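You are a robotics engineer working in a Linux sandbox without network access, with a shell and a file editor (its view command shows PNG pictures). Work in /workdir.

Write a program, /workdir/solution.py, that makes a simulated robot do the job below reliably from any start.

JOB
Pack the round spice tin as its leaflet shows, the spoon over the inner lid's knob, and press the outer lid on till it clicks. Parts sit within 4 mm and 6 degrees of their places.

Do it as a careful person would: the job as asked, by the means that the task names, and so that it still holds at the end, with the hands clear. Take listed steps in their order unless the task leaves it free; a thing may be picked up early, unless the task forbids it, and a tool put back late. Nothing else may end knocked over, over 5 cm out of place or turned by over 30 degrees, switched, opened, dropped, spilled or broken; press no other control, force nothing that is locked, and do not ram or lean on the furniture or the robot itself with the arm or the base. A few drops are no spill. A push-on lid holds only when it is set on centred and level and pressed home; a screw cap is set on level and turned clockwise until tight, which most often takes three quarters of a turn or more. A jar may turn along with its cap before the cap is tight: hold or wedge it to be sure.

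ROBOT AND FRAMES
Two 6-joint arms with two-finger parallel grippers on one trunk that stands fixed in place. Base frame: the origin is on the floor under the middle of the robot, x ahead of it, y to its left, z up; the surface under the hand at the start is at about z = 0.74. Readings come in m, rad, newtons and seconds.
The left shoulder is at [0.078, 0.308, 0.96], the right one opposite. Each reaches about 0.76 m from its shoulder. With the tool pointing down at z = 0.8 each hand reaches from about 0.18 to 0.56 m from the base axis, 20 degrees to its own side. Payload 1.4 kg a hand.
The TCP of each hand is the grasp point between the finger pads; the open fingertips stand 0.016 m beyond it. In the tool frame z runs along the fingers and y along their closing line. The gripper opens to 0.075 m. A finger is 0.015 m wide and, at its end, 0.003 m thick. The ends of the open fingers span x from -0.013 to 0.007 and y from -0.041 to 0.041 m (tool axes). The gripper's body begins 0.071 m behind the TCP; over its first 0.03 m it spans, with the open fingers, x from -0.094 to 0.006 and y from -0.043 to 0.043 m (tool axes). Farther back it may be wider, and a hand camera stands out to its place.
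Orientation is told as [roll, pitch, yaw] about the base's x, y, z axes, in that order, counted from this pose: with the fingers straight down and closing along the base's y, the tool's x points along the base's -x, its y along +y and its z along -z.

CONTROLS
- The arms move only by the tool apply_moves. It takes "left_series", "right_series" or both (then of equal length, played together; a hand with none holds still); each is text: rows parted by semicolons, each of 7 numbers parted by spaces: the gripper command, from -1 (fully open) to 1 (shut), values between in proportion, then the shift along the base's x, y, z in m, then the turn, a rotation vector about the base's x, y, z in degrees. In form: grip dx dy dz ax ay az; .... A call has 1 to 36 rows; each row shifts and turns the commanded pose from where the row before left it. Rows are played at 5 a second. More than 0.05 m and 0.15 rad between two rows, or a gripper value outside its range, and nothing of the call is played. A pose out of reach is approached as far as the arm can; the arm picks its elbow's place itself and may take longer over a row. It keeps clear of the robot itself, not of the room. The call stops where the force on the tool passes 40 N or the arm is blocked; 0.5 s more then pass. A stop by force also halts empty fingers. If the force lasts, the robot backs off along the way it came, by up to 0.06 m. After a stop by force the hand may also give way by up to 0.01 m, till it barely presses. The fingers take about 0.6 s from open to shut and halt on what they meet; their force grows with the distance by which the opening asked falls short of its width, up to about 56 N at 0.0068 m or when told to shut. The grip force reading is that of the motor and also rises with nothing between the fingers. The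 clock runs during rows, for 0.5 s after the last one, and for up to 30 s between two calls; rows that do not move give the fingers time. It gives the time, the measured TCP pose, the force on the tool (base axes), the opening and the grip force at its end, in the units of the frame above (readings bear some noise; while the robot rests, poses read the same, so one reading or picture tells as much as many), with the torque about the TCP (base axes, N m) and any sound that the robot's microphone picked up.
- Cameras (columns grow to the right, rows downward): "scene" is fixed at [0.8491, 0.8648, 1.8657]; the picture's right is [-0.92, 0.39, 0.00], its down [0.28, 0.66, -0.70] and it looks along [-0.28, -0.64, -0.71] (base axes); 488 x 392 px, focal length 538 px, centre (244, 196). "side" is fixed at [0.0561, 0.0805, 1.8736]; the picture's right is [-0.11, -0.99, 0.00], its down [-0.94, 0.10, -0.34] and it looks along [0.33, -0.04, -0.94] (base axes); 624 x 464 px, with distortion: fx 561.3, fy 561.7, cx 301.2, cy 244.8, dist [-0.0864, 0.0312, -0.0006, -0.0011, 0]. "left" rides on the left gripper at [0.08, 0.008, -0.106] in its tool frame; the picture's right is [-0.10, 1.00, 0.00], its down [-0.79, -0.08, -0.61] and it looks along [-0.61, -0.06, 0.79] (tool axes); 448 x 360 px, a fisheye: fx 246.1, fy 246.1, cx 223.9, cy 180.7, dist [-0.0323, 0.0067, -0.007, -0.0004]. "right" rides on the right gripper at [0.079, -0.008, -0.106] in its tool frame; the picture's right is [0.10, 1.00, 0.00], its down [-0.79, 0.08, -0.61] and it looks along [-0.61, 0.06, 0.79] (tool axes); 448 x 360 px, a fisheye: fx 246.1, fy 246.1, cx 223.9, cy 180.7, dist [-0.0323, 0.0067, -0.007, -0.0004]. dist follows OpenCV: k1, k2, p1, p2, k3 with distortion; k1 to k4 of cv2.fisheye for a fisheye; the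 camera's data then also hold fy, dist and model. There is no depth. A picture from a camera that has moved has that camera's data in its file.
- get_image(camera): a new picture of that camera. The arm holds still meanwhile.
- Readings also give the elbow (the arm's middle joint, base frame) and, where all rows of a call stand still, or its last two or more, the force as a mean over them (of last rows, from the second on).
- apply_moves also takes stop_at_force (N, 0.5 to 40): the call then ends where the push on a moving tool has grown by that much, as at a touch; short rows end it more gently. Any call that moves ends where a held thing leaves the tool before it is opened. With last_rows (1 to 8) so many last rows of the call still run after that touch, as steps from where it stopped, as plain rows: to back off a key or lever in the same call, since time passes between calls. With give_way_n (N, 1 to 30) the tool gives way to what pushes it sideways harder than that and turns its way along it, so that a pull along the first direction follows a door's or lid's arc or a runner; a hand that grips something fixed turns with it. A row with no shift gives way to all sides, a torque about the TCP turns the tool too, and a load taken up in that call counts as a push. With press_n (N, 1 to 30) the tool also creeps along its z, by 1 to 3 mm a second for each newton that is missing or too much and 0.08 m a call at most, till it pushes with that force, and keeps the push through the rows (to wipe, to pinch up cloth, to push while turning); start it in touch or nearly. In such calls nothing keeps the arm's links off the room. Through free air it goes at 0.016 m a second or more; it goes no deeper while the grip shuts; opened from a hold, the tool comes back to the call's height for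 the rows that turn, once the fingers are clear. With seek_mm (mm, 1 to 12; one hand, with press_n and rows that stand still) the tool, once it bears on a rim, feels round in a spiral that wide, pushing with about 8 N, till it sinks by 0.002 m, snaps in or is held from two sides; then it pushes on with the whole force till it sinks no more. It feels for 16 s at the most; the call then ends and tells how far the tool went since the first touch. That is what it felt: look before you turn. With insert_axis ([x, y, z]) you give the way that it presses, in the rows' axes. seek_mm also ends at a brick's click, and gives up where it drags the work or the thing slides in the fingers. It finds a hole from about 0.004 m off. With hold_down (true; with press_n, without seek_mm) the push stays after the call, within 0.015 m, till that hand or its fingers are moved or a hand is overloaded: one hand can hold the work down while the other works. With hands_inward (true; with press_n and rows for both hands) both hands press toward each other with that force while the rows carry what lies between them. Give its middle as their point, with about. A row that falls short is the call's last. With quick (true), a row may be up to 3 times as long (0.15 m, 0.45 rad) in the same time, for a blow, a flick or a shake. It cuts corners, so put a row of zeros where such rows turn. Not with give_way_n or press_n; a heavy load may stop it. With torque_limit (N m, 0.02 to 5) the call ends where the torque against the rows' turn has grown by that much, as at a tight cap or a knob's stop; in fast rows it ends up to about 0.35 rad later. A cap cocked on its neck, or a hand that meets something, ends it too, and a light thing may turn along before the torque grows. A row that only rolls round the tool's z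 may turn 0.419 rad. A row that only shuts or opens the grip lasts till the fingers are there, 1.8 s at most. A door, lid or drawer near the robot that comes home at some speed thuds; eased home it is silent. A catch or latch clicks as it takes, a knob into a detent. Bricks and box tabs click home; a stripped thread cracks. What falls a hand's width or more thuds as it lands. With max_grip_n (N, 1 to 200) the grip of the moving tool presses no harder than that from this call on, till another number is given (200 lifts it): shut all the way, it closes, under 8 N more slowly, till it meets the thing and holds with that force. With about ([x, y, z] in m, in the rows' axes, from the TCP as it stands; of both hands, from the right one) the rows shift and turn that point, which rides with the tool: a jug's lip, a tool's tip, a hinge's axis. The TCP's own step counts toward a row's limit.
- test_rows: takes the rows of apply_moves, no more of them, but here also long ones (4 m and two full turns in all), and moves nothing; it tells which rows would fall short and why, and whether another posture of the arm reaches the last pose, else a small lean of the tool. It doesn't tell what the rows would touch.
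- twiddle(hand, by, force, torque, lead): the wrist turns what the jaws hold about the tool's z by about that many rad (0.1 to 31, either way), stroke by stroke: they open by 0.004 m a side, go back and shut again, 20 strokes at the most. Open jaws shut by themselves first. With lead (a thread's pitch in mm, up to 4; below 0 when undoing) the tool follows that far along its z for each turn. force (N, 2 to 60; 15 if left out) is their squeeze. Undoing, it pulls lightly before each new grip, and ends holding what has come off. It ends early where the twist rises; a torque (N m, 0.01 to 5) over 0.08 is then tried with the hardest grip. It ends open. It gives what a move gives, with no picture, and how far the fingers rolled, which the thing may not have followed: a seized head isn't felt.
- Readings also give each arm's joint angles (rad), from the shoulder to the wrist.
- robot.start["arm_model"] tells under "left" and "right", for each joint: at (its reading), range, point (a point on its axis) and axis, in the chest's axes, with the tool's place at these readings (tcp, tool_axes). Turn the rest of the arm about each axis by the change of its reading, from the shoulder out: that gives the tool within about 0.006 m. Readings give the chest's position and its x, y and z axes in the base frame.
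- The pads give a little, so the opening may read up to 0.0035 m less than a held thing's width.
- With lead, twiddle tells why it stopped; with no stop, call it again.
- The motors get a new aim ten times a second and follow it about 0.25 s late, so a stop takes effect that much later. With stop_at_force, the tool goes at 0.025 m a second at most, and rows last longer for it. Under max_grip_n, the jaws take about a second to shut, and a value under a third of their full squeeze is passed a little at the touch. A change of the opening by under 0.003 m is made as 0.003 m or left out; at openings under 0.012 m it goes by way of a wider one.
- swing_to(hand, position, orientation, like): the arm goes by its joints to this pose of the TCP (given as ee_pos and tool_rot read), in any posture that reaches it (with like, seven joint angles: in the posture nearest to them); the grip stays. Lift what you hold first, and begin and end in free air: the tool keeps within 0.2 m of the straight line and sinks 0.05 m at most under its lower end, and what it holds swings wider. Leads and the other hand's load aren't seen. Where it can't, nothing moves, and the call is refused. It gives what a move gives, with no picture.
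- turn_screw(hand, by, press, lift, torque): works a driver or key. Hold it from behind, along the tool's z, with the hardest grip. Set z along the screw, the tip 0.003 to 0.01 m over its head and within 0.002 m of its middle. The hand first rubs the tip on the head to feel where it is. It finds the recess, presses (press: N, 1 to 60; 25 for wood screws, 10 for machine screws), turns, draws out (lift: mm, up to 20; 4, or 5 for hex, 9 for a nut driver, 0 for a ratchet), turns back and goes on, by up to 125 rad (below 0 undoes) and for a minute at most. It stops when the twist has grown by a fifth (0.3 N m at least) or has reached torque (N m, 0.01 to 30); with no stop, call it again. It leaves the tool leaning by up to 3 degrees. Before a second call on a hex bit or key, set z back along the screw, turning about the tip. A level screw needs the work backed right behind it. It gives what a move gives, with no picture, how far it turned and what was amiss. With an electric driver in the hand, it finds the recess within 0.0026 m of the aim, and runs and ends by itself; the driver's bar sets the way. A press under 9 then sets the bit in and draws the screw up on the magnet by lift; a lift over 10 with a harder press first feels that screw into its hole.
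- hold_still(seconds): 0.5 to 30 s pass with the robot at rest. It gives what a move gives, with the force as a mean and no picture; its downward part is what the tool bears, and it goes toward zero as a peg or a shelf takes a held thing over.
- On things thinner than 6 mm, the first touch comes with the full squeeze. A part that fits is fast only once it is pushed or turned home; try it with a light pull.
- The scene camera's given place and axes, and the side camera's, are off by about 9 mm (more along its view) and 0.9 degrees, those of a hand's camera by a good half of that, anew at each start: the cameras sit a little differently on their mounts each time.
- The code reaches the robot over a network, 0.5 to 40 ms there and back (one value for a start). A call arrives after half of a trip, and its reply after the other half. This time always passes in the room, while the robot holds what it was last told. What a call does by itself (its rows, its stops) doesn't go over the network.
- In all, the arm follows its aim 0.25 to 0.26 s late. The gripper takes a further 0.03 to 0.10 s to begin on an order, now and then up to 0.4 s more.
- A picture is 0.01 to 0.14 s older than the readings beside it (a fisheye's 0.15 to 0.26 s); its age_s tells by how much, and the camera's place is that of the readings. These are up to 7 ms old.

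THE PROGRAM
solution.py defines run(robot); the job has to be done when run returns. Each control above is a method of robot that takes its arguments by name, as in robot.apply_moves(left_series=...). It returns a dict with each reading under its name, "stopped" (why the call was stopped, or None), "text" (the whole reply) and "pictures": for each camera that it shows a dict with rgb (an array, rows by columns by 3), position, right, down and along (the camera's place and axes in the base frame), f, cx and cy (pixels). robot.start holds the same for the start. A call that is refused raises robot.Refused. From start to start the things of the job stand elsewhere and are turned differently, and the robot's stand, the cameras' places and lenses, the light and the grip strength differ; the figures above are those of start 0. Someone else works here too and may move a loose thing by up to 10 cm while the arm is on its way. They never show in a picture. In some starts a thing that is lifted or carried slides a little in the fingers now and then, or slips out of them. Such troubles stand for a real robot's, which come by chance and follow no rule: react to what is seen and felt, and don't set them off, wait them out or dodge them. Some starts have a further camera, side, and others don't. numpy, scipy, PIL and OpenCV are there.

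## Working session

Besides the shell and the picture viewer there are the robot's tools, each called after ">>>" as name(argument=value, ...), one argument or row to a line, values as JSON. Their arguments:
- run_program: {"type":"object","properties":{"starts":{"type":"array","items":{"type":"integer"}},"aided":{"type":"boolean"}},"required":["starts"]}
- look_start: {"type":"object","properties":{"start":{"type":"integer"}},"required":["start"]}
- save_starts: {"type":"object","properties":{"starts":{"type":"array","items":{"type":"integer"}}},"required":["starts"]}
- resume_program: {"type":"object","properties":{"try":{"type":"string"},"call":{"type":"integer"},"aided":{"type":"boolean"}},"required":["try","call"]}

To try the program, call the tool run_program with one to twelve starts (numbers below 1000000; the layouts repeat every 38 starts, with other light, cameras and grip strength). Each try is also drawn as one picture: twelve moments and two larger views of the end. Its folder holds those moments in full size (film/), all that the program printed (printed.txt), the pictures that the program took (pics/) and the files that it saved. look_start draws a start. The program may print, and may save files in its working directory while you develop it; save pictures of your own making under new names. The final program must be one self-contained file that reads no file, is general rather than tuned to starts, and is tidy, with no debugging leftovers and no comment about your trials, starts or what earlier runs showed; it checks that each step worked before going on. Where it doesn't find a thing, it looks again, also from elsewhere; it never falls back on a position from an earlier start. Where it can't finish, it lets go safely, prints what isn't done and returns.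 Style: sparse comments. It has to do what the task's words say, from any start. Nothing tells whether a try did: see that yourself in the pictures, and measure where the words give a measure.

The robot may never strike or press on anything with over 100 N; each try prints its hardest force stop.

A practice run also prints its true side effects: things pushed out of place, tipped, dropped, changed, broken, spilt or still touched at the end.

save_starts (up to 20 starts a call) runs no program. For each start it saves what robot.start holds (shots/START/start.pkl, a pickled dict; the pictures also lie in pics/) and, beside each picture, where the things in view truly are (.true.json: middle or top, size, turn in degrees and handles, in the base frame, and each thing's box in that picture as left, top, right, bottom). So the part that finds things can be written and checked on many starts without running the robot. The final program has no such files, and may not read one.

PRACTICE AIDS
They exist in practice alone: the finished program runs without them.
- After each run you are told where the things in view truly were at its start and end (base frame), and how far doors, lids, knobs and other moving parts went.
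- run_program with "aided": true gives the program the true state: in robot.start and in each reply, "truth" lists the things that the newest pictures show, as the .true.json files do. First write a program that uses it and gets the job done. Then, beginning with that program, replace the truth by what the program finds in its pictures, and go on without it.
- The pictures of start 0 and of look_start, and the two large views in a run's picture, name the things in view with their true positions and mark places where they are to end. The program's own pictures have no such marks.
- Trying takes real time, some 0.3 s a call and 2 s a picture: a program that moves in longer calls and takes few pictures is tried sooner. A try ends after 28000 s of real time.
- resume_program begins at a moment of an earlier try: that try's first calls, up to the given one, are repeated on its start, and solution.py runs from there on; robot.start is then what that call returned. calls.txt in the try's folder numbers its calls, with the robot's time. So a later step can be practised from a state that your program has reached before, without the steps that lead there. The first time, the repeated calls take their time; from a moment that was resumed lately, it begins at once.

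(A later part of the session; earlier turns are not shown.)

```bash
cd /workdir; cat src/70_job.py
```

```text
# ---------------------------------------------------------------- handling

PARK = {"right": Pose([0.28, -0.37, 0.98], tool_axes(-0.1)), "left": Pose([0.28, 0.43, 0.98], tool_axes(0.5))}
# Position, heading and pitch of the poses from which the hands look over the table.
VANTAGES = {"right": [(0.40, -0.25, 0.98, 0, 0), (0.29, -0.26, 0.99, 0, 0), (0.55, -0.35, 0.95, 0, 18),
                      (0.48, -0.14, 0.96, 25, 10), (0.31, -0.06, 0.99, 10, 0)],
            "left": [(0.30, 0.14, 0.99, -10, 0), (0.42, 0.16, 0.97, 0, 5), (0.55, 0.20, 0.95, 0, 22),
                     (0.46, 0.05, 0.95, -30, 15), (0.31, 0.03, 0.97, -70, 5)]}


class Handling:
    """Looking for, taking and setting down the things, each step checked by eye and by feel."""

    def __init__(self, robot):
        self.scene = Scene(robot)
        self.tin, self.right = self.scene.tin, self.scene.arms["right"]
        self.random = np.random.default_rng(1)

    def park(self, arm):
        if norm(arm.pose.p - PARK[arm.hand].p) > 0.03:
            arm.travel(*plan_route(self.scene, arm, PARK[arm.hand]))

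    def go(self, arm, pose):
        self.park(arm.other)
        arm.travel(*plan_route(self.scene, arm, pose))

    def look_from(self, arm, pose, search):
        """The view from this pose; None if the hand does not get there."""
        try:
            self.go(arm, pose)
        except Trouble as trouble:
            print(f"On the way to look: {trouble}")
            return None
        return self.scene.look(arm, search)

    def vantages(self, arm):
        """The poses from which a hand looks over the table, each leant as far as the wrist needs."""
        for x, y, z, heading, pitch in VANTAGES[arm.hand]:
            poses = [Pose([x, y, z - k / 100], tool_axes(*np.radians([heading, pitch + 4 * k]))) for k in range(4)]
            for pose in poses:
                if arm.strain(pose) < np.inf and Room(self.scene).gaps([pose], hand_points(OPEN))[0] > 0.02:
                    yield pose
                    break

    def calibrate(self, arm):
        for pose in self.vantages(arm):
            mount, match = calibrate_mount(arm.hand, self.scene.pictures[arm.hand], arm.width)
            if match > 0.6:
                arm.mount = mount
                return
            self.go(arm, pose)
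            self.scene.picture(arm)
        raise Trouble(f"the {arm.hand} camera does not show its fingers")

    def survey(self):
        """Look over the whole table with both hands."""
        for arm in self.scene.arms.values():
            for pose in self.vantages(arm):
                view = self.look_from(arm, pose, search=True)
                if view:
                    self.scene.find_leaflet(view)
        self.sweep(NAMES, 3)

    def found(self, names):
        return all(thing and (thing.carrier or thing.sightings > 1) for thing in map(self.scene.get, names))

    def arm_for(self, xy):
        return self.scene.arms["right" if xy[1] < 0.06 else "left"]

    def sweep(self, names, rounds):
        """Look at the table part by part from near, and again at what was only glimpsed, till these things are found."""
        for y, x in list(itertools.product((0.24, 0.10, -0.08, -0.24, -0.40), (0.69, 0.54, 0.39, 0.25))) * rounds:
            for name in names:
                thing = self.scene.get(name)
                if thing and not self.found([name]):
                    self.inspect(self.arm_for(thing.xy), thing.hull.mean(0), search=True)
            if self.found(names):
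                return
            xy = [x, y] + self.random.uniform(-0.03, 0.03, 2)
            self.inspect(self.arm_for(xy), at(xy, TABLE + 0.03), search=True)
        if not self.found(names):
            raise Trouble("not found: " + ", ".join(name for name in names if not self.found([name])))

    def inspect(self, arm, point, way=UP, search=False):
        pose = plan_viewpoint(self.scene, arm, point, way)
        return pose and self.look_from(arm, pose, search)

    def search_near(self, name, xy):
        """Look around a place from several sides, for the thing standing and then for it fallen."""
        arm, views, turned = self.arm_for(xy), [], self.random.uniform(0, 2 * np.pi)
        for way in (UP, *circle(0.5, 1.0, 3) @ rz(turned)):
            if self.found([name]):
                return
            views += filter(None, [self.inspect(arm, at(xy, TABLE + 0.03), way, search=True)])
        if self.found([name]) or name == "tin" or not views:
            return
        _, pose = self.scene.find_fallen(views, name, xy, 0.17)
        middle, axis = pose.out(0.02 * UP), at(along(bearing(pose.R[:, 2])), 0)
        views = list(filter(None, [self.inspect(arm, middle, way, search=True) for way in (UP + axis, UP - axis, UP)]))
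        if views and not self.found([name]):
            support, pose = self.scene.find_fallen(views, name, middle[:2], 0.03)
            if support > 0.3:
                self.scene.accept_fallen(views, name, pose)

    def locate(self, name):
        """The thing of this name; if it is not where it was, look around there and then everywhere."""
        if name in self.scene.last_places:
            self.search_near(name, self.scene.last_places[name])
        self.sweep([name], 1)
        return self.scene.get(name)

    def take(self, name, carry):
        arm, grip, thing = carry.arm, carry.grip, self.scene.get(name)
        planned, tight = thing.frame, self.scene.in_tin(thing.xy) and thing in self.scene.cups

        def grasp(height):
            return (thing.frame @ grip.hold(carry.turned, carry.pitch)).moved(height * UP)

        def check():
            self.scene.look(arm)
            moved = twist_between(planned, thing.frame)
            if self.scene.get(name) is not thing or norm(moved[:2]) > 0.012 or abs(moved[5]) > 0.2:
                raise Trouble("it is no longer where it was")

        arm.open(grip.width + 0.008 if tight else grip.opening)
        above = thing.hull[:, 2].max() - grasp(0.0).out(FINGERTIP)[2] + 0.008
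        if visible_share(self.scene, arm, grasp(above + 0.04), thing) < 0.5:
            self.inspect(arm, thing.hull.mean(0))
        self.go(arm, grasp(above + 0.04))
        check()
        arm.move(grasp(above))
        check()
        arm.settle(grasp(above), 0.0012 if tight else 0.003, 0.005, 3)
        arm.move(grasp(0.0))
        if arm.miss(grasp(0.0))[2] < -0.007 or not (arm.settle(grasp(0.0), 0.0025, 0.002) or norm(arm.miss(grasp(0.0))) < 0.005):
            raise Trouble("the fingers did not get around it")
        arm.shut(grip.force)
        if abs(arm.width - grip.width) > 0.0035:
            raise Trouble(f"the fingers closed to {arm.width * 1000:.0f} mm instead of on it")
        self.scene.grasped(arm, thing, grip)
        clear = np.maximum(np.array([BEAM_FRONT + 0.014, Room(self.scene).wall + 0.02]) - thing.hull[:, :2].min(0), 0)
        low = arm.pose.moved(at(clear, 0.01))
        arm.move(low, low.moved(max(0.015, TABLE + TRAVEL_HEIGHT - 0.01 - thing.hull[:, 2].min()) * UP))
        self.watch(arm)

    def watch(self, arm):
        """See how the load sits in the fingers."""
        view = self.scene.look(arm)
        if view.misses(arm.load) and abs(arm.width - arm.held_width) > 0.0015:
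            raise Trouble("it has shifted in the fingers")

    @staticmethod
    def holding(arm, pose):
        """The tool's pose that brings the load to this pose."""
        return pose @ arm.load.pose.inv() @ arm.pose

    def align(self, arm, goal, across):
        """Bring the load to its goal in the air, till a new picture shows it there."""
        for _ in range(3):
            arm.settle(self.holding(arm, goal()), across, 0.0025)
            self.watch(arm)
            if norm((goal().p - arm.load.pose.p)[:2]) < 1.3 * across:
                return

    def pass_edge(self, arm, goal, edge, below, across):
        """Lower the load past an edge that is so high above its goal, to so far below that edge."""
        for attempt in range(7):
            scatter = 0.0012 * (attempt > 1) * along(2.4 * attempt)
            self.align(arm, lambda: goal().moved(at(scatter, edge + 0.005)), across)
            arm.move(self.holding(arm, goal().moved(at(scatter, edge - below))))
            if arm.load.pose.p[2] < goal().p[2] + edge - min(below / 2, 0.005):
                return
        raise Trouble("it does not go in")

    def land(self, arm, goal, across, look=True):
        """Go down the last millimetres till the load stands; returns how far above its goal it stays."""
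        if look:
            arm.move(self.holding(arm, goal().moved(0.005 * UP)))
            self.watch(arm)
        for _ in range(3):
            arm.move(self.holding(arm, goal()))
            miss = goal().p - arm.load.pose.p
            if norm(miss[:2]) < across and miss[2] > -0.002:
                break
        return -miss[2]

    def release(self, arm, z, carrier, play):
        arm.open(arm.width + play)
        self.scene.released(arm, z, carrier)
        arm.move(arm.pose.moved(0.015 * UP), arm.pose.moved(0.055 * UP), step=0.008)
        return self.scene.look(arm)

    def set_down(self, arm, spot):
        self.go(arm, self.holding(arm, spot.moved(0.055 * UP)))
        self.watch(arm)
        if Room(self.scene).clearance(spot.out(arm.load.shape.hull)) < 0.008:
            raise Trouble("the spot to set it down is taken")
        self.land(arm, lambda: spot, 0.01)
        self.release(arm, TABLE, None, 0.018)

    def set_aside(self, name):
        carry = plan_rescue(self.scene, self.scene.get(name))
        self.take(name, carry)
        self.set_down(carry.arm, plan_rest(self.scene, carry.arm))

    def stand_up(self, name):
        """The thing of this name, standing; if it has fallen, it is first set upright on a free spot."""
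        for _ in range(3):
            thing = self.locate(name)
            if not thing.fallen:
                return thing
            self.set_aside(name)
        raise Trouble("it does not stand")

    def free_hands(self):
        """Set down what is still held, and take note of what has slipped."""
        for arm in self.scene.arms.values():
            if arm.load and abs(arm.width - arm.held_width) < 0.005:
                self.set_down(arm, plan_rest(self.scene, arm))
            elif arm.load:
                self.scene.lose(arm.load)
                arm.load = None
                arm.move(arm.pose.moved(max(0.01, TABLE + 0.13 - arm.pose.p[2]) * UP))
                arm.open()
            elif arm.grip > 0.9:
                arm.open(arm.width + 0.02)

    def nudge(self, cup, goal):
        """Slide a cup along the floor of the tin with the fingertips spread inside its rim."""
        arm, grip = self.right, Grip(0, CUP_HEIGHT - 0.006, 0.022, 0.022, 0)
        outward = bearing(cup.pose.p - shoulder(arm.hand))
        holds = [grip.hold(outward + turned, pitch) for turned in HEADINGS[6:-6] for pitch in PITCHES[2:8]]
        hold = min(holds, key=lambda hold: arm.strain(cup.frame @ hold) + 5 * (1 + hold.R[2, 2]))
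        arm.open(grip.opening)
        self.go(arm, (cup.frame @ hold).moved(0.04 * UP))
        self.scene.look(arm)
        arm.settle((cup.frame @ hold).moved(0.012 * UP), 0.003, 0.003)
        arm.settle(cup.frame @ hold, 0.0015, 0.0015, 3)
        arm.open(0.040)
        shift = at((goal().p - cup.pose.p)[:2], 0)
        cup.put(Pose(cup.pose.p + shift), slack(0.002, 0.0004, 0.003), self.tin)
        arm.settle((cup.frame @ hold).moved(0.0006 * unit(shift)), 0.0008, 0.003)
        arm.open(grip.opening)
        arm.move(arm.pose.moved(0.05 * UP))
        self.scene.look(arm)
```

```bash
cd /workdir; cat src/80_pack.py src/90_run.py; cat exp/dbg.py
```

```text
# ---------------------------------------------------------------- the job

RING = 0.058
SEATS = {**dict.fromkeys(SPICES, FLOOR), "inner lid": 0.046, "spoon": 0.049, "outer lid": 0.045}
# The leaflet's places around the salt, clockwise from above, and the way that the spoon's bowl points.
BEARINGS = {name: -k * np.pi / 3 for k, name in enumerate(SPICES) if k}
BEARINGS["spoon"] = BEARINGS["coriander"]
# What has to be seen in its place before a thing goes in.
BEFORE = {**{name: NAMES[1:k] for k, name in enumerate(NAMES)}, "spoon": ["inner lid"], "outer lid": ["spoon"]}


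class GaveUp(Exception):
    """A thing could not be packed, though it was tried again and again."""


class Packing(Handling):
    def __init__(self, robot):
        super().__init__(robot)
        self.clicked, self.attempts = False, collections.Counter()

    def ring_turn(self, without=None):
        """The turn of the ring of cups in the tin's frame: as they stand, or at first as suits the arm."""
        ways_out = [cup.local.p[:2] @ rz(BEARINGS[name])[:2, :2] for name, cup in self.scene.spices.items()
                    if name in BEARINGS and name != without and cup.carrier is self.tin]
        if ways_out:
            return bearing(np.sum(ways_out, 0))
        return bearing(self.tin.pose.into(self.tin.pose.p * 2 - shoulder("right"))) - 0.7

    def seat(self, name, counted=False):
        """Where a thing belongs, in the base frame, going by the other cups or with its own place counted."""
        angle = self.ring_turn(None if counted else name) + BEARINGS.get(name, 0.0)
        xy = RING * along(angle) * (name in BEARINGS and name in SPICES)
        if name == "spoon":
            xy = self.scene.inner.local.p[:2]
        pose = self.tin.pose @ Pose(at(xy, SEATS[name]), rz(angle))
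        return Pose(pose.p, rz(bearing(pose.R[:, 0]) if name == "spoon" else 0.0))

    def fetch(self, name):
        """End with the thing in the right hand, held as its seat needs; returns its yaw at the seat."""
        for _ in range(3):
            thing = self.stand_up(name)
            self.locate("tin")
            carry = plan_carry(self.scene, thing, self.seat(name))
            self.take(name, carry)
            if carry.spot is None:
                return carry.yaw
            self.set_down(carry.arm, Pose(carry.spot, rz(carry.yaw)))
        raise Trouble("it cannot be taken the right way")

    def pack(self, name):
        arm, yaw = self.right, self.fetch(name)
        thing, planned = arm.load, self.seat(name)

        def goal():
            seat = self.seat(name)
            if self.tin.doubted or norm(seat.p - planned.p) > 0.02 or name == "spoon" and not self.tin.turn_known:
                raise Trouble("the tin is no longer where it was")
            return seat if name == "spoon" else Pose(seat.p, rz(yaw))

        if name == "outer lid":
            return self.close(arm, goal)
        edge = (SEATS["inner lid"] + INNER_LID.height if name == "spoon" else TIN.height) - SEATS[name]
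        self.go(arm, self.holding(arm, goal().moved((edge + 0.012) * UP)))
        self.watch(arm)
        if name in SPICES:
            inward = at(unit(self.tin.xy - planned.p[:2]), 0) * (name != "salt")
            self.pass_edge(arm, lambda: goal().moved(0.003 * inward), edge, 0.005, 0.0015)
            self.pass_edge(arm, lambda: self.gap(goal()), CUP_HEIGHT, 0.012, 0.001)
        else:
            self.pass_edge(arm, goal, edge, 0.007, 0.0008)
        if self.land(arm, goal, 0.0012, look=name != "inner lid") > 0.007:
            raise Trouble("something is in the way of setting it down")
        self.release(arm, TABLE + SEATS[name], self.tin, 0.006 if name in SPICES else 0.012)

    def gap(self, seat):
        """The place near a seat where a cup has most room between its neighbours and the wall."""
        places = np.vstack([circle(r, 0.0, 16)[:, :2] for r in (0, 0.0007, 0.0014, 0.002, 0.003)]) + seat.p[:2]
        gaps = [TIN_INSIDE - CUP_RADIUS - np.linalg.norm(places - self.tin.xy, axis=1), np.full(len(places), 0.003)]
        gaps += [np.linalg.norm(places - cup.xy, axis=1) - 2 * CUP_RADIUS for cup in self.scene.cups if cup.carrier is self.tin]
        best = (np.min(gaps, 0) - 0.2 * np.linalg.norm(places - seat.p[:2], axis=1)).argmax()
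        return Pose(at(places[best], seat.p[2]), seat.R)

    def offsets(self):
        """How far each packed cup is from its place."""
        return {name: norm(self.seat(name, True).p[:2] - cup.xy) for name, cup in self.scene.spices.items()
                if cup.carrier is self.tin}

    def tidy(self):
        for _ in range(0 if self.scene.inner.carrier else 5):
            name, offset = max(self.offsets().items(), key=lambda item: item[1], default=(None, 0.0))
            if offset < 0.0023:
                return
            self.nudge(self.scene.spices[name], lambda: self.seat(name))

    def close(self, arm, goal):
        edge, lid = TIN.height - SEATS["outer lid"], arm.load
        # The lid hides the tin from the camera, so the tin is sighted with the lid held beyond it.
        beyond = at(along(heading_of(arm.hand, self.holding(arm, goal()))), 0)
        views = [self.holding(arm, goal().moved(reach * beyond + 0.035 * UP)) for reach in (0.07, 0.05, 0.03, 0.0)]
        self.go(arm, next((pose for pose in views if arm.strain(pose) < np.inf
                           and Room(self.scene).gaps([pose], hand_points(arm.width))[0] > 0.005), views[-1]))
        self.watch(arm)
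        arm.move(self.holding(arm, goal().moved(0.028 * UP)))
        self.align(arm, lambda: goal().moved((edge + 0.004) * UP), 0.0008)
        aim, arm.snapped = np.zeros(3), False
        for _ in range(6):
            arm.move(self.holding(arm, goal().moved(aim - 0.006 * UP)))
            self.watch(arm)
            lean = lid.pose.R[:2, 2]
            if lid.pose.p[2] < goal().p[2] + 0.0035 and norm(lean) < 0.03:
                break
            aim = aim - 0.002 * at(unit(lean), 0)
        for force in (8, 16, 22, 27, 32, 37):
            if not arm.snapped:
                arm.push(arm.reading.out(FINGERTIP), -force * UP)
        self.clicked = arm.snapped
        arm.push(arm.reading.out(FINGERTIP), np.zeros(3))
        self.release(arm, TABLE + SEATS["outer lid"], self.tin, 0.02)
        if not arm.snapped:
            raise Trouble("it did not click")

    def uncover(self):
        """Take the inner lid off again if the cups under it, which show the way for the spoon, may have turned."""
        if self.scene.inner.carrier is self.tin and not self.scene.spoon.carrier and not self.tin.turn_known:
            self.set_aside("inner lid")
            for cup in self.scene.cups:
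                cup.sightings = 0

    def confirm(self, thing):
        """Look at a packed thing till a picture shows it; it is lost if they show that it is not there."""
        for way in (UP, *circle(0.4, 1.0, 3)):
            if thing.sightings:
                return
            self.inspect(self.right, thing.hull.mean(0), way)
        if thing.doubted:
            self.scene.lose(thing)

    def in_place(self, name):
        """Whether the thing is seen in its seat, or so near to it that a cup only needs a nudge."""
        if name == "outer lid":
            return self.clicked
        if self.scene.get(name) and self.scene.get(name).carrier:
            self.confirm(self.scene.get(name))
        thing = self.locate(name)
        miss, limit = twist_between(thing.frame, self.seat(name)), 0.01 if name in SPICES else 0.004
        if norm(miss[:2]) > limit or abs(miss[2]) > 0.004 or norm(miss[3:]) > 0.06:
            return False
        if not thing.carrier:
            seated = Pose(at(thing.xy, TABLE + SEATS[name]), rz(bearing(thing.pose.R[:, 0])))
            thing.put(seated, slack(0.002, 0.0004, 0.003), self.tin)
        return True

    def see_to(self, name):
        """Pack the thing unless it is in its place, and start afresh whenever a step fails."""
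        while True:
            try:
                self.free_hands()
                if self.in_place(name):
                    return
                if self.attempts[name] < 8:
                    self.stand_up(name)
                    self.locate("tin")
                    self.uncover()
                    for earlier in BEFORE[name]:
                        self.see_to(earlier)
                    self.tidy()
                    self.pack(name)
            except Trouble as trouble:
                print(f"{name}: {trouble}")
                if self.scene.get(name):
                    self.scene.get(name).sightings = 0
            self.attempts[name] += 1
            if self.attempts[name] > 8:
                raise GaveUp(f"the {name} could not be put in its place")

    def run(self):
        for arm in self.scene.arms.values():
            self.calibrate(arm)
        self.survey()
        for name in NAMES[1:]:
            self.see_to(name)

    def withdraw(self):
        """Leave both hands empty and clear of the things."""
        for step in (self.free_hands, self.free_hands, *[lambda a=arm: self.park(a) for arm in self.scene.arms.values()]):
            try:
                step()
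            except Trouble as trouble:
                print(f"On withdrawing: {trouble}")

    def left_to_do(self):
        return [name for name in NAMES[1:] if name == "outer lid" and not self.clicked
                or not (self.scene.get(name) and self.scene.get(name).carrier is self.tin)]

def run(robot):
    job = Packing(robot)
    try:
        job.run()
    except (Trouble, GaveUp, np.linalg.LinAlgError) as trouble:
        print(f"Stopped: {trouble}")
    job.withdraw()
    left = job.left_to_do()
    print("Not packed: " + ", ".join(left) if left else "The tin is packed and its lid has clicked.")
import pickle, time, sys, traceback, resource
TRUE_NAME={'tin':'round spice tin','inner lid':'flat inner lid','outer lid':'deep outer lid','spoon':'brass spice spoon',**{n:n+' cup' for n in SPICES}}
def f1(v): return '['+' '.join('%5.1f'%x for x in v)+']'
class Rec:
    def __init__(s,robot):
        s.r=robot; s.log=[('start',{},s.slim(robot.start))]; s.last=robot.start; s.start=robot.start; s.Refused=robot.Refused; s.truth={}; s.fresh=set(); s.note(robot.start); s.snaps=[]; s.lines=[]; s.job=None; s.name='tin'; s.tin0=s.true('tin')[0][:2] if s.true('tin') else 0
    def slim(s,out): return {**{k:v for k,v in out.items() if k!='arm_model'},'pictures':{c:{k:v for k,v in p.items() if k!='rgb'} for c,p in out.get('pictures',{}).items()}}
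    def note(s,out):
        for t in out.get('truth',[]): s.truth[t['name']]=t
        if 'truth' in out: s.fresh={t['name'] for t in out['truth']}
    def say(s,*a): s.lines.append('%3d '%(len(s.log)-1)+' '.join(map(str,a)))
    def __getattr__(s,n):
        def f(**k):
            out=getattr(s.r,n)(**k); s.log.append((n,k,s.slim(out))); s.note(out)
            if 'left_ee_pos' in out:
                s.last=out; ex=[l for l in out['text'].split('\n') if l and not l.startswith(('left','right','chest','time','picture','truth','stops so'))]
                if ex and n!='get_image' or out.get('stopped'): s.say('!!',out.get('stopped'),ex)
            return out
        return f
    def true(s,n):
        tr=s.truth.get(TRUE_NAME.get(n))
        if tr:
            yaw=np.radians(tr['yaw']); return at(np.array(tr['centre'][:2])-.0285*(n=='spoon')*along(yaw),tr['foot_top_z'][0]),yaw,tr['tilt']
    def save(s):
        pickle.dump(s.log,open('log.pkl','wb')); pickle.dump(s.snaps,open('snaps.pkl','wb')); open('trace.txt','w').write('\n'.join(s.lines)+'\n')
def state(S):
    B=S.belief; nm={c:n for n,c in S.spices.items()}; sh={TIN:'tin',**{s:n for n,s in CUPS.items()},INNER_LID:'inner',OUTER_LID:'outer',SPOON:'spoon',LEAFLET:'leaflet'}
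    return dict(mean=B.mean.copy(),cov=B.covariance.astype(np.float64),slots=dict(B.slots),
      arms={h:dict(q=a.q,lag=a.lag,width=a.width,mount=(a.mount.p,a.mount.R),reading=(a.reading.p,a.reading.R),load=a.load and a.load.name) for h,a in S.arms.items()},
      things=[dict(key=t.name,name=nm.get(t,t.name),shape=sh[t.shape],rest=(t.rest.p,t.rest.R) if t.known else None,carrier=t.carrier and t.carrier.keys[0],doubted=t.doubted,fallen=t.fallen,sightings=t.sightings,colours=list(t.colours)) for t in S.things+[S.leaflet]])
_look=Scene.look
def look(S,arm,*a,**k):
    rb=S.robot; st=state(S); t0=time.process_time(); v=_look(S,arm,*a,**k); fr=sys._getframe(1); tags=[]
    while fr and len(tags)<3: tags.append(fr.f_code.co_name); fr=fr.f_back
    tag='<'.join(t for t in tags if t not in('run','pack','watch','<genexpr>'))[:22]
    nm={c:n for n,c in S.spices.items()}; st.update(call=len(rb.log)-1,hand=arm.hand,tag=tag,target=rb.name,truth=dict(rb.truth),fresh=set(rb.fresh),after={nm.get(t,t.name):(t.pose.p,t.pose.R,v.match.get(t)) for t in S.things if t.known},cam=(v.camera.p,v.camera.R)); rb.snaps.append(st)
    t=S.spices.get(rb.name) or next((x for x in S.things if x.name==rb.name),None); txt=''
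    if t and t.known and S.tin.known:
        rel=t.pose.p-S.tin.pose.p; txt='%-5s est%s m%.2f/%.2f'%(rb.name[:5],f1(rel*1000),v.match.get(t,-1),v.match.get(S.tin,-1)); tr,tt=rb.true(rb.name),rb.true('tin')
        if t.carrier is arm: txt+=' tilt%.1f'%np.degrees(np.arccos(min(1,t.pose.R[2,2])))
        if tr and tt: txt+=' err%s%s t%d'%(f1((rel-tr[0]+tt[0])*1000),'' if TRUE_NAME[rb.name] in rb.fresh else '(old)',tr[2])+(' yaw%.1f'%np.degrees(wrap(bearing(t.pose.R[:,0])-tr[1])) if t.shape is SPOON else '')
    rb.say(arm.hand[0],'%-22s'%tag,txt,'F%s w%.1f %.1fs'%(f1(arm.force),arm.width*1000,time.process_time()-t0),' '.join('?%s:%.2f'%(nm.get(x,x.name)[:5],v.match[x]) for x in S.things if v.misses(x)))
    return v
Scene.look=look
_pack=Packing.pack
def pack(J,name,*a,**k): J.scene.robot.name=name; return _pack(J,name,*a,**k)
Packing.pack=pack
_plan=plan_carry
def plan_carry(S,t,goal):
    c=_plan(S,t,goal); S.robot.say('PLAN',S.robot.name,c.arm.hand,'cost %.1f pitch %.0f turned %.0f yaw %.0f x %.3f'%(c.cost,np.degrees(c.pitch),np.degrees(c.turned),np.degrees(c.yaw),c.grip.point[0]),'spot',c.spot); return c
_move=Arm.move
def move(a,*P,**k):
    _move(a,*P,**k); m=a.miss(P[-1])@rz(bearing(a.pose.p-shoulder(a.hand))); a.robot.say('  mv',sys._getframe(1).f_code.co_name[:8],'miss',f1(-m*1000),'z %.0f'%(((a.load.pose.p if a.load else a.pose.out(FINGERTIP))[2]-TABLE)*1000),'Fz %.1f'%a.force[2])
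Arm.move=move
_push=Arm.push
def push(a,p,F):
    p0=a.pose.p; _push(a,p,F); a.robot.say('  push',f1(F),'F',f1(a.force),'moved',f1((a.pose.p-p0)*1000))
Arm.push=push
_nudge=Packing.nudge
def nudge(J,cup,goal):
    rb=J.scene.robot; keep=rb.name; rb.name=next(n for n,c in J.scene.spices.items() if c is cup); rb.say('NUDGE',rb.name,f1((goal().p-cup.pose.p)*1000))
    try: _nudge(J,cup,goal)
    finally: rb.name=keep
Packing.nudge=nudge
_ff=Scene.find_fallen
def find_fallen(S,views,name,xy,reach):
    e,pose=_ff(S,views,name,xy,reach); rb=S.robot; tr=rb.truth.get(TRUE_NAME[name]); txt=''
    if tr and rb.true('tin'): txt='err%s true tilt %d'%(f1((pose.out(.021*UP if name in SPICES else np.zeros(3))-S.tin.pose.p+rb.true('tin')[0]-(tr['centre'] if name in SPICES else rb.true(name)[0]))*1000),tr['tilt'])
    print('  fallen',name,len(rb.log),'n%d %.2f tilt %.0f dir %.0f'%(len(views),e,np.degrees(tilt(pose.R)),np.degrees(bearing(pose.R[:,2]))),txt); return e,pose
Scene.find_fallen=find_fallen
def summary(rb):
    if not rb.true('tin'): return
    tin=rb.true('tin')[0]; P={n:rb.true(n)[0]-tin for n in TRUE_NAME if rb.true(n)}
    ring=[n for n in SPICES if n in BEARINGS and norm(P[n][:2])<.08]; a=bearing(np.sum([P[n][:2]@rz(BEARINGS[n])[:2,:2] for n in ring],0)) if ring else 0
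    E={n:norm(P[n][:2]-(RING*along(a+BEARINGS[n]) if n in SPICES and n in BEARINGS else 0))*1000 for n in P if n!='tin'}
    print('ERR',' '.join('%s %.1f'%(n[:3],e) for n,e in E.items()),'spoonyaw %.1f'%np.degrees(wrap(rb.true('spoon')[1]-a-BEARINGS['spoon'])),'z',' '.join('%.0f'%(P[n][2]*1000) for n in ('inner lid','spoon','outer lid')))
def run(robot):
    rb=Rec(robot); t0=time.process_time(); global print; import builtins; plain=builtins.print
    def print(*a,**k): plain(*a,**k); rb.say('>>',*a)
    try: J=rb.job=Packing(rb); main(J,rb) if 'main' in globals() else (J.run(),J.withdraw(),J.left_to_do() and print('LEFT',J.left_to_do()))
    except Exception: print(traceback.format_exc()[-900:])
    finally:
        try: summary(rb)
        except Exception as e: print('no summary',e)
        for l in rb.lines:
            if '!!' in l and 'snap' not in l and 'left the tool' not in l: plain(l[:150])
        print('tin moved %.0f'%(1000*norm(rb.true('tin')[0][:2]-rb.tin0)) if rb.true('tin') else '','nudges',sum('NUDGE' in l for l in rb.lines),'calls',len(rb.log),'pics',len(rb.snaps),'t %.0f cpu %.0f MB %d'%(rb.last['time_s'],time.process_time()-t0,resource.getrusage(0).ru_maxrss/1024)); rb.save()
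```

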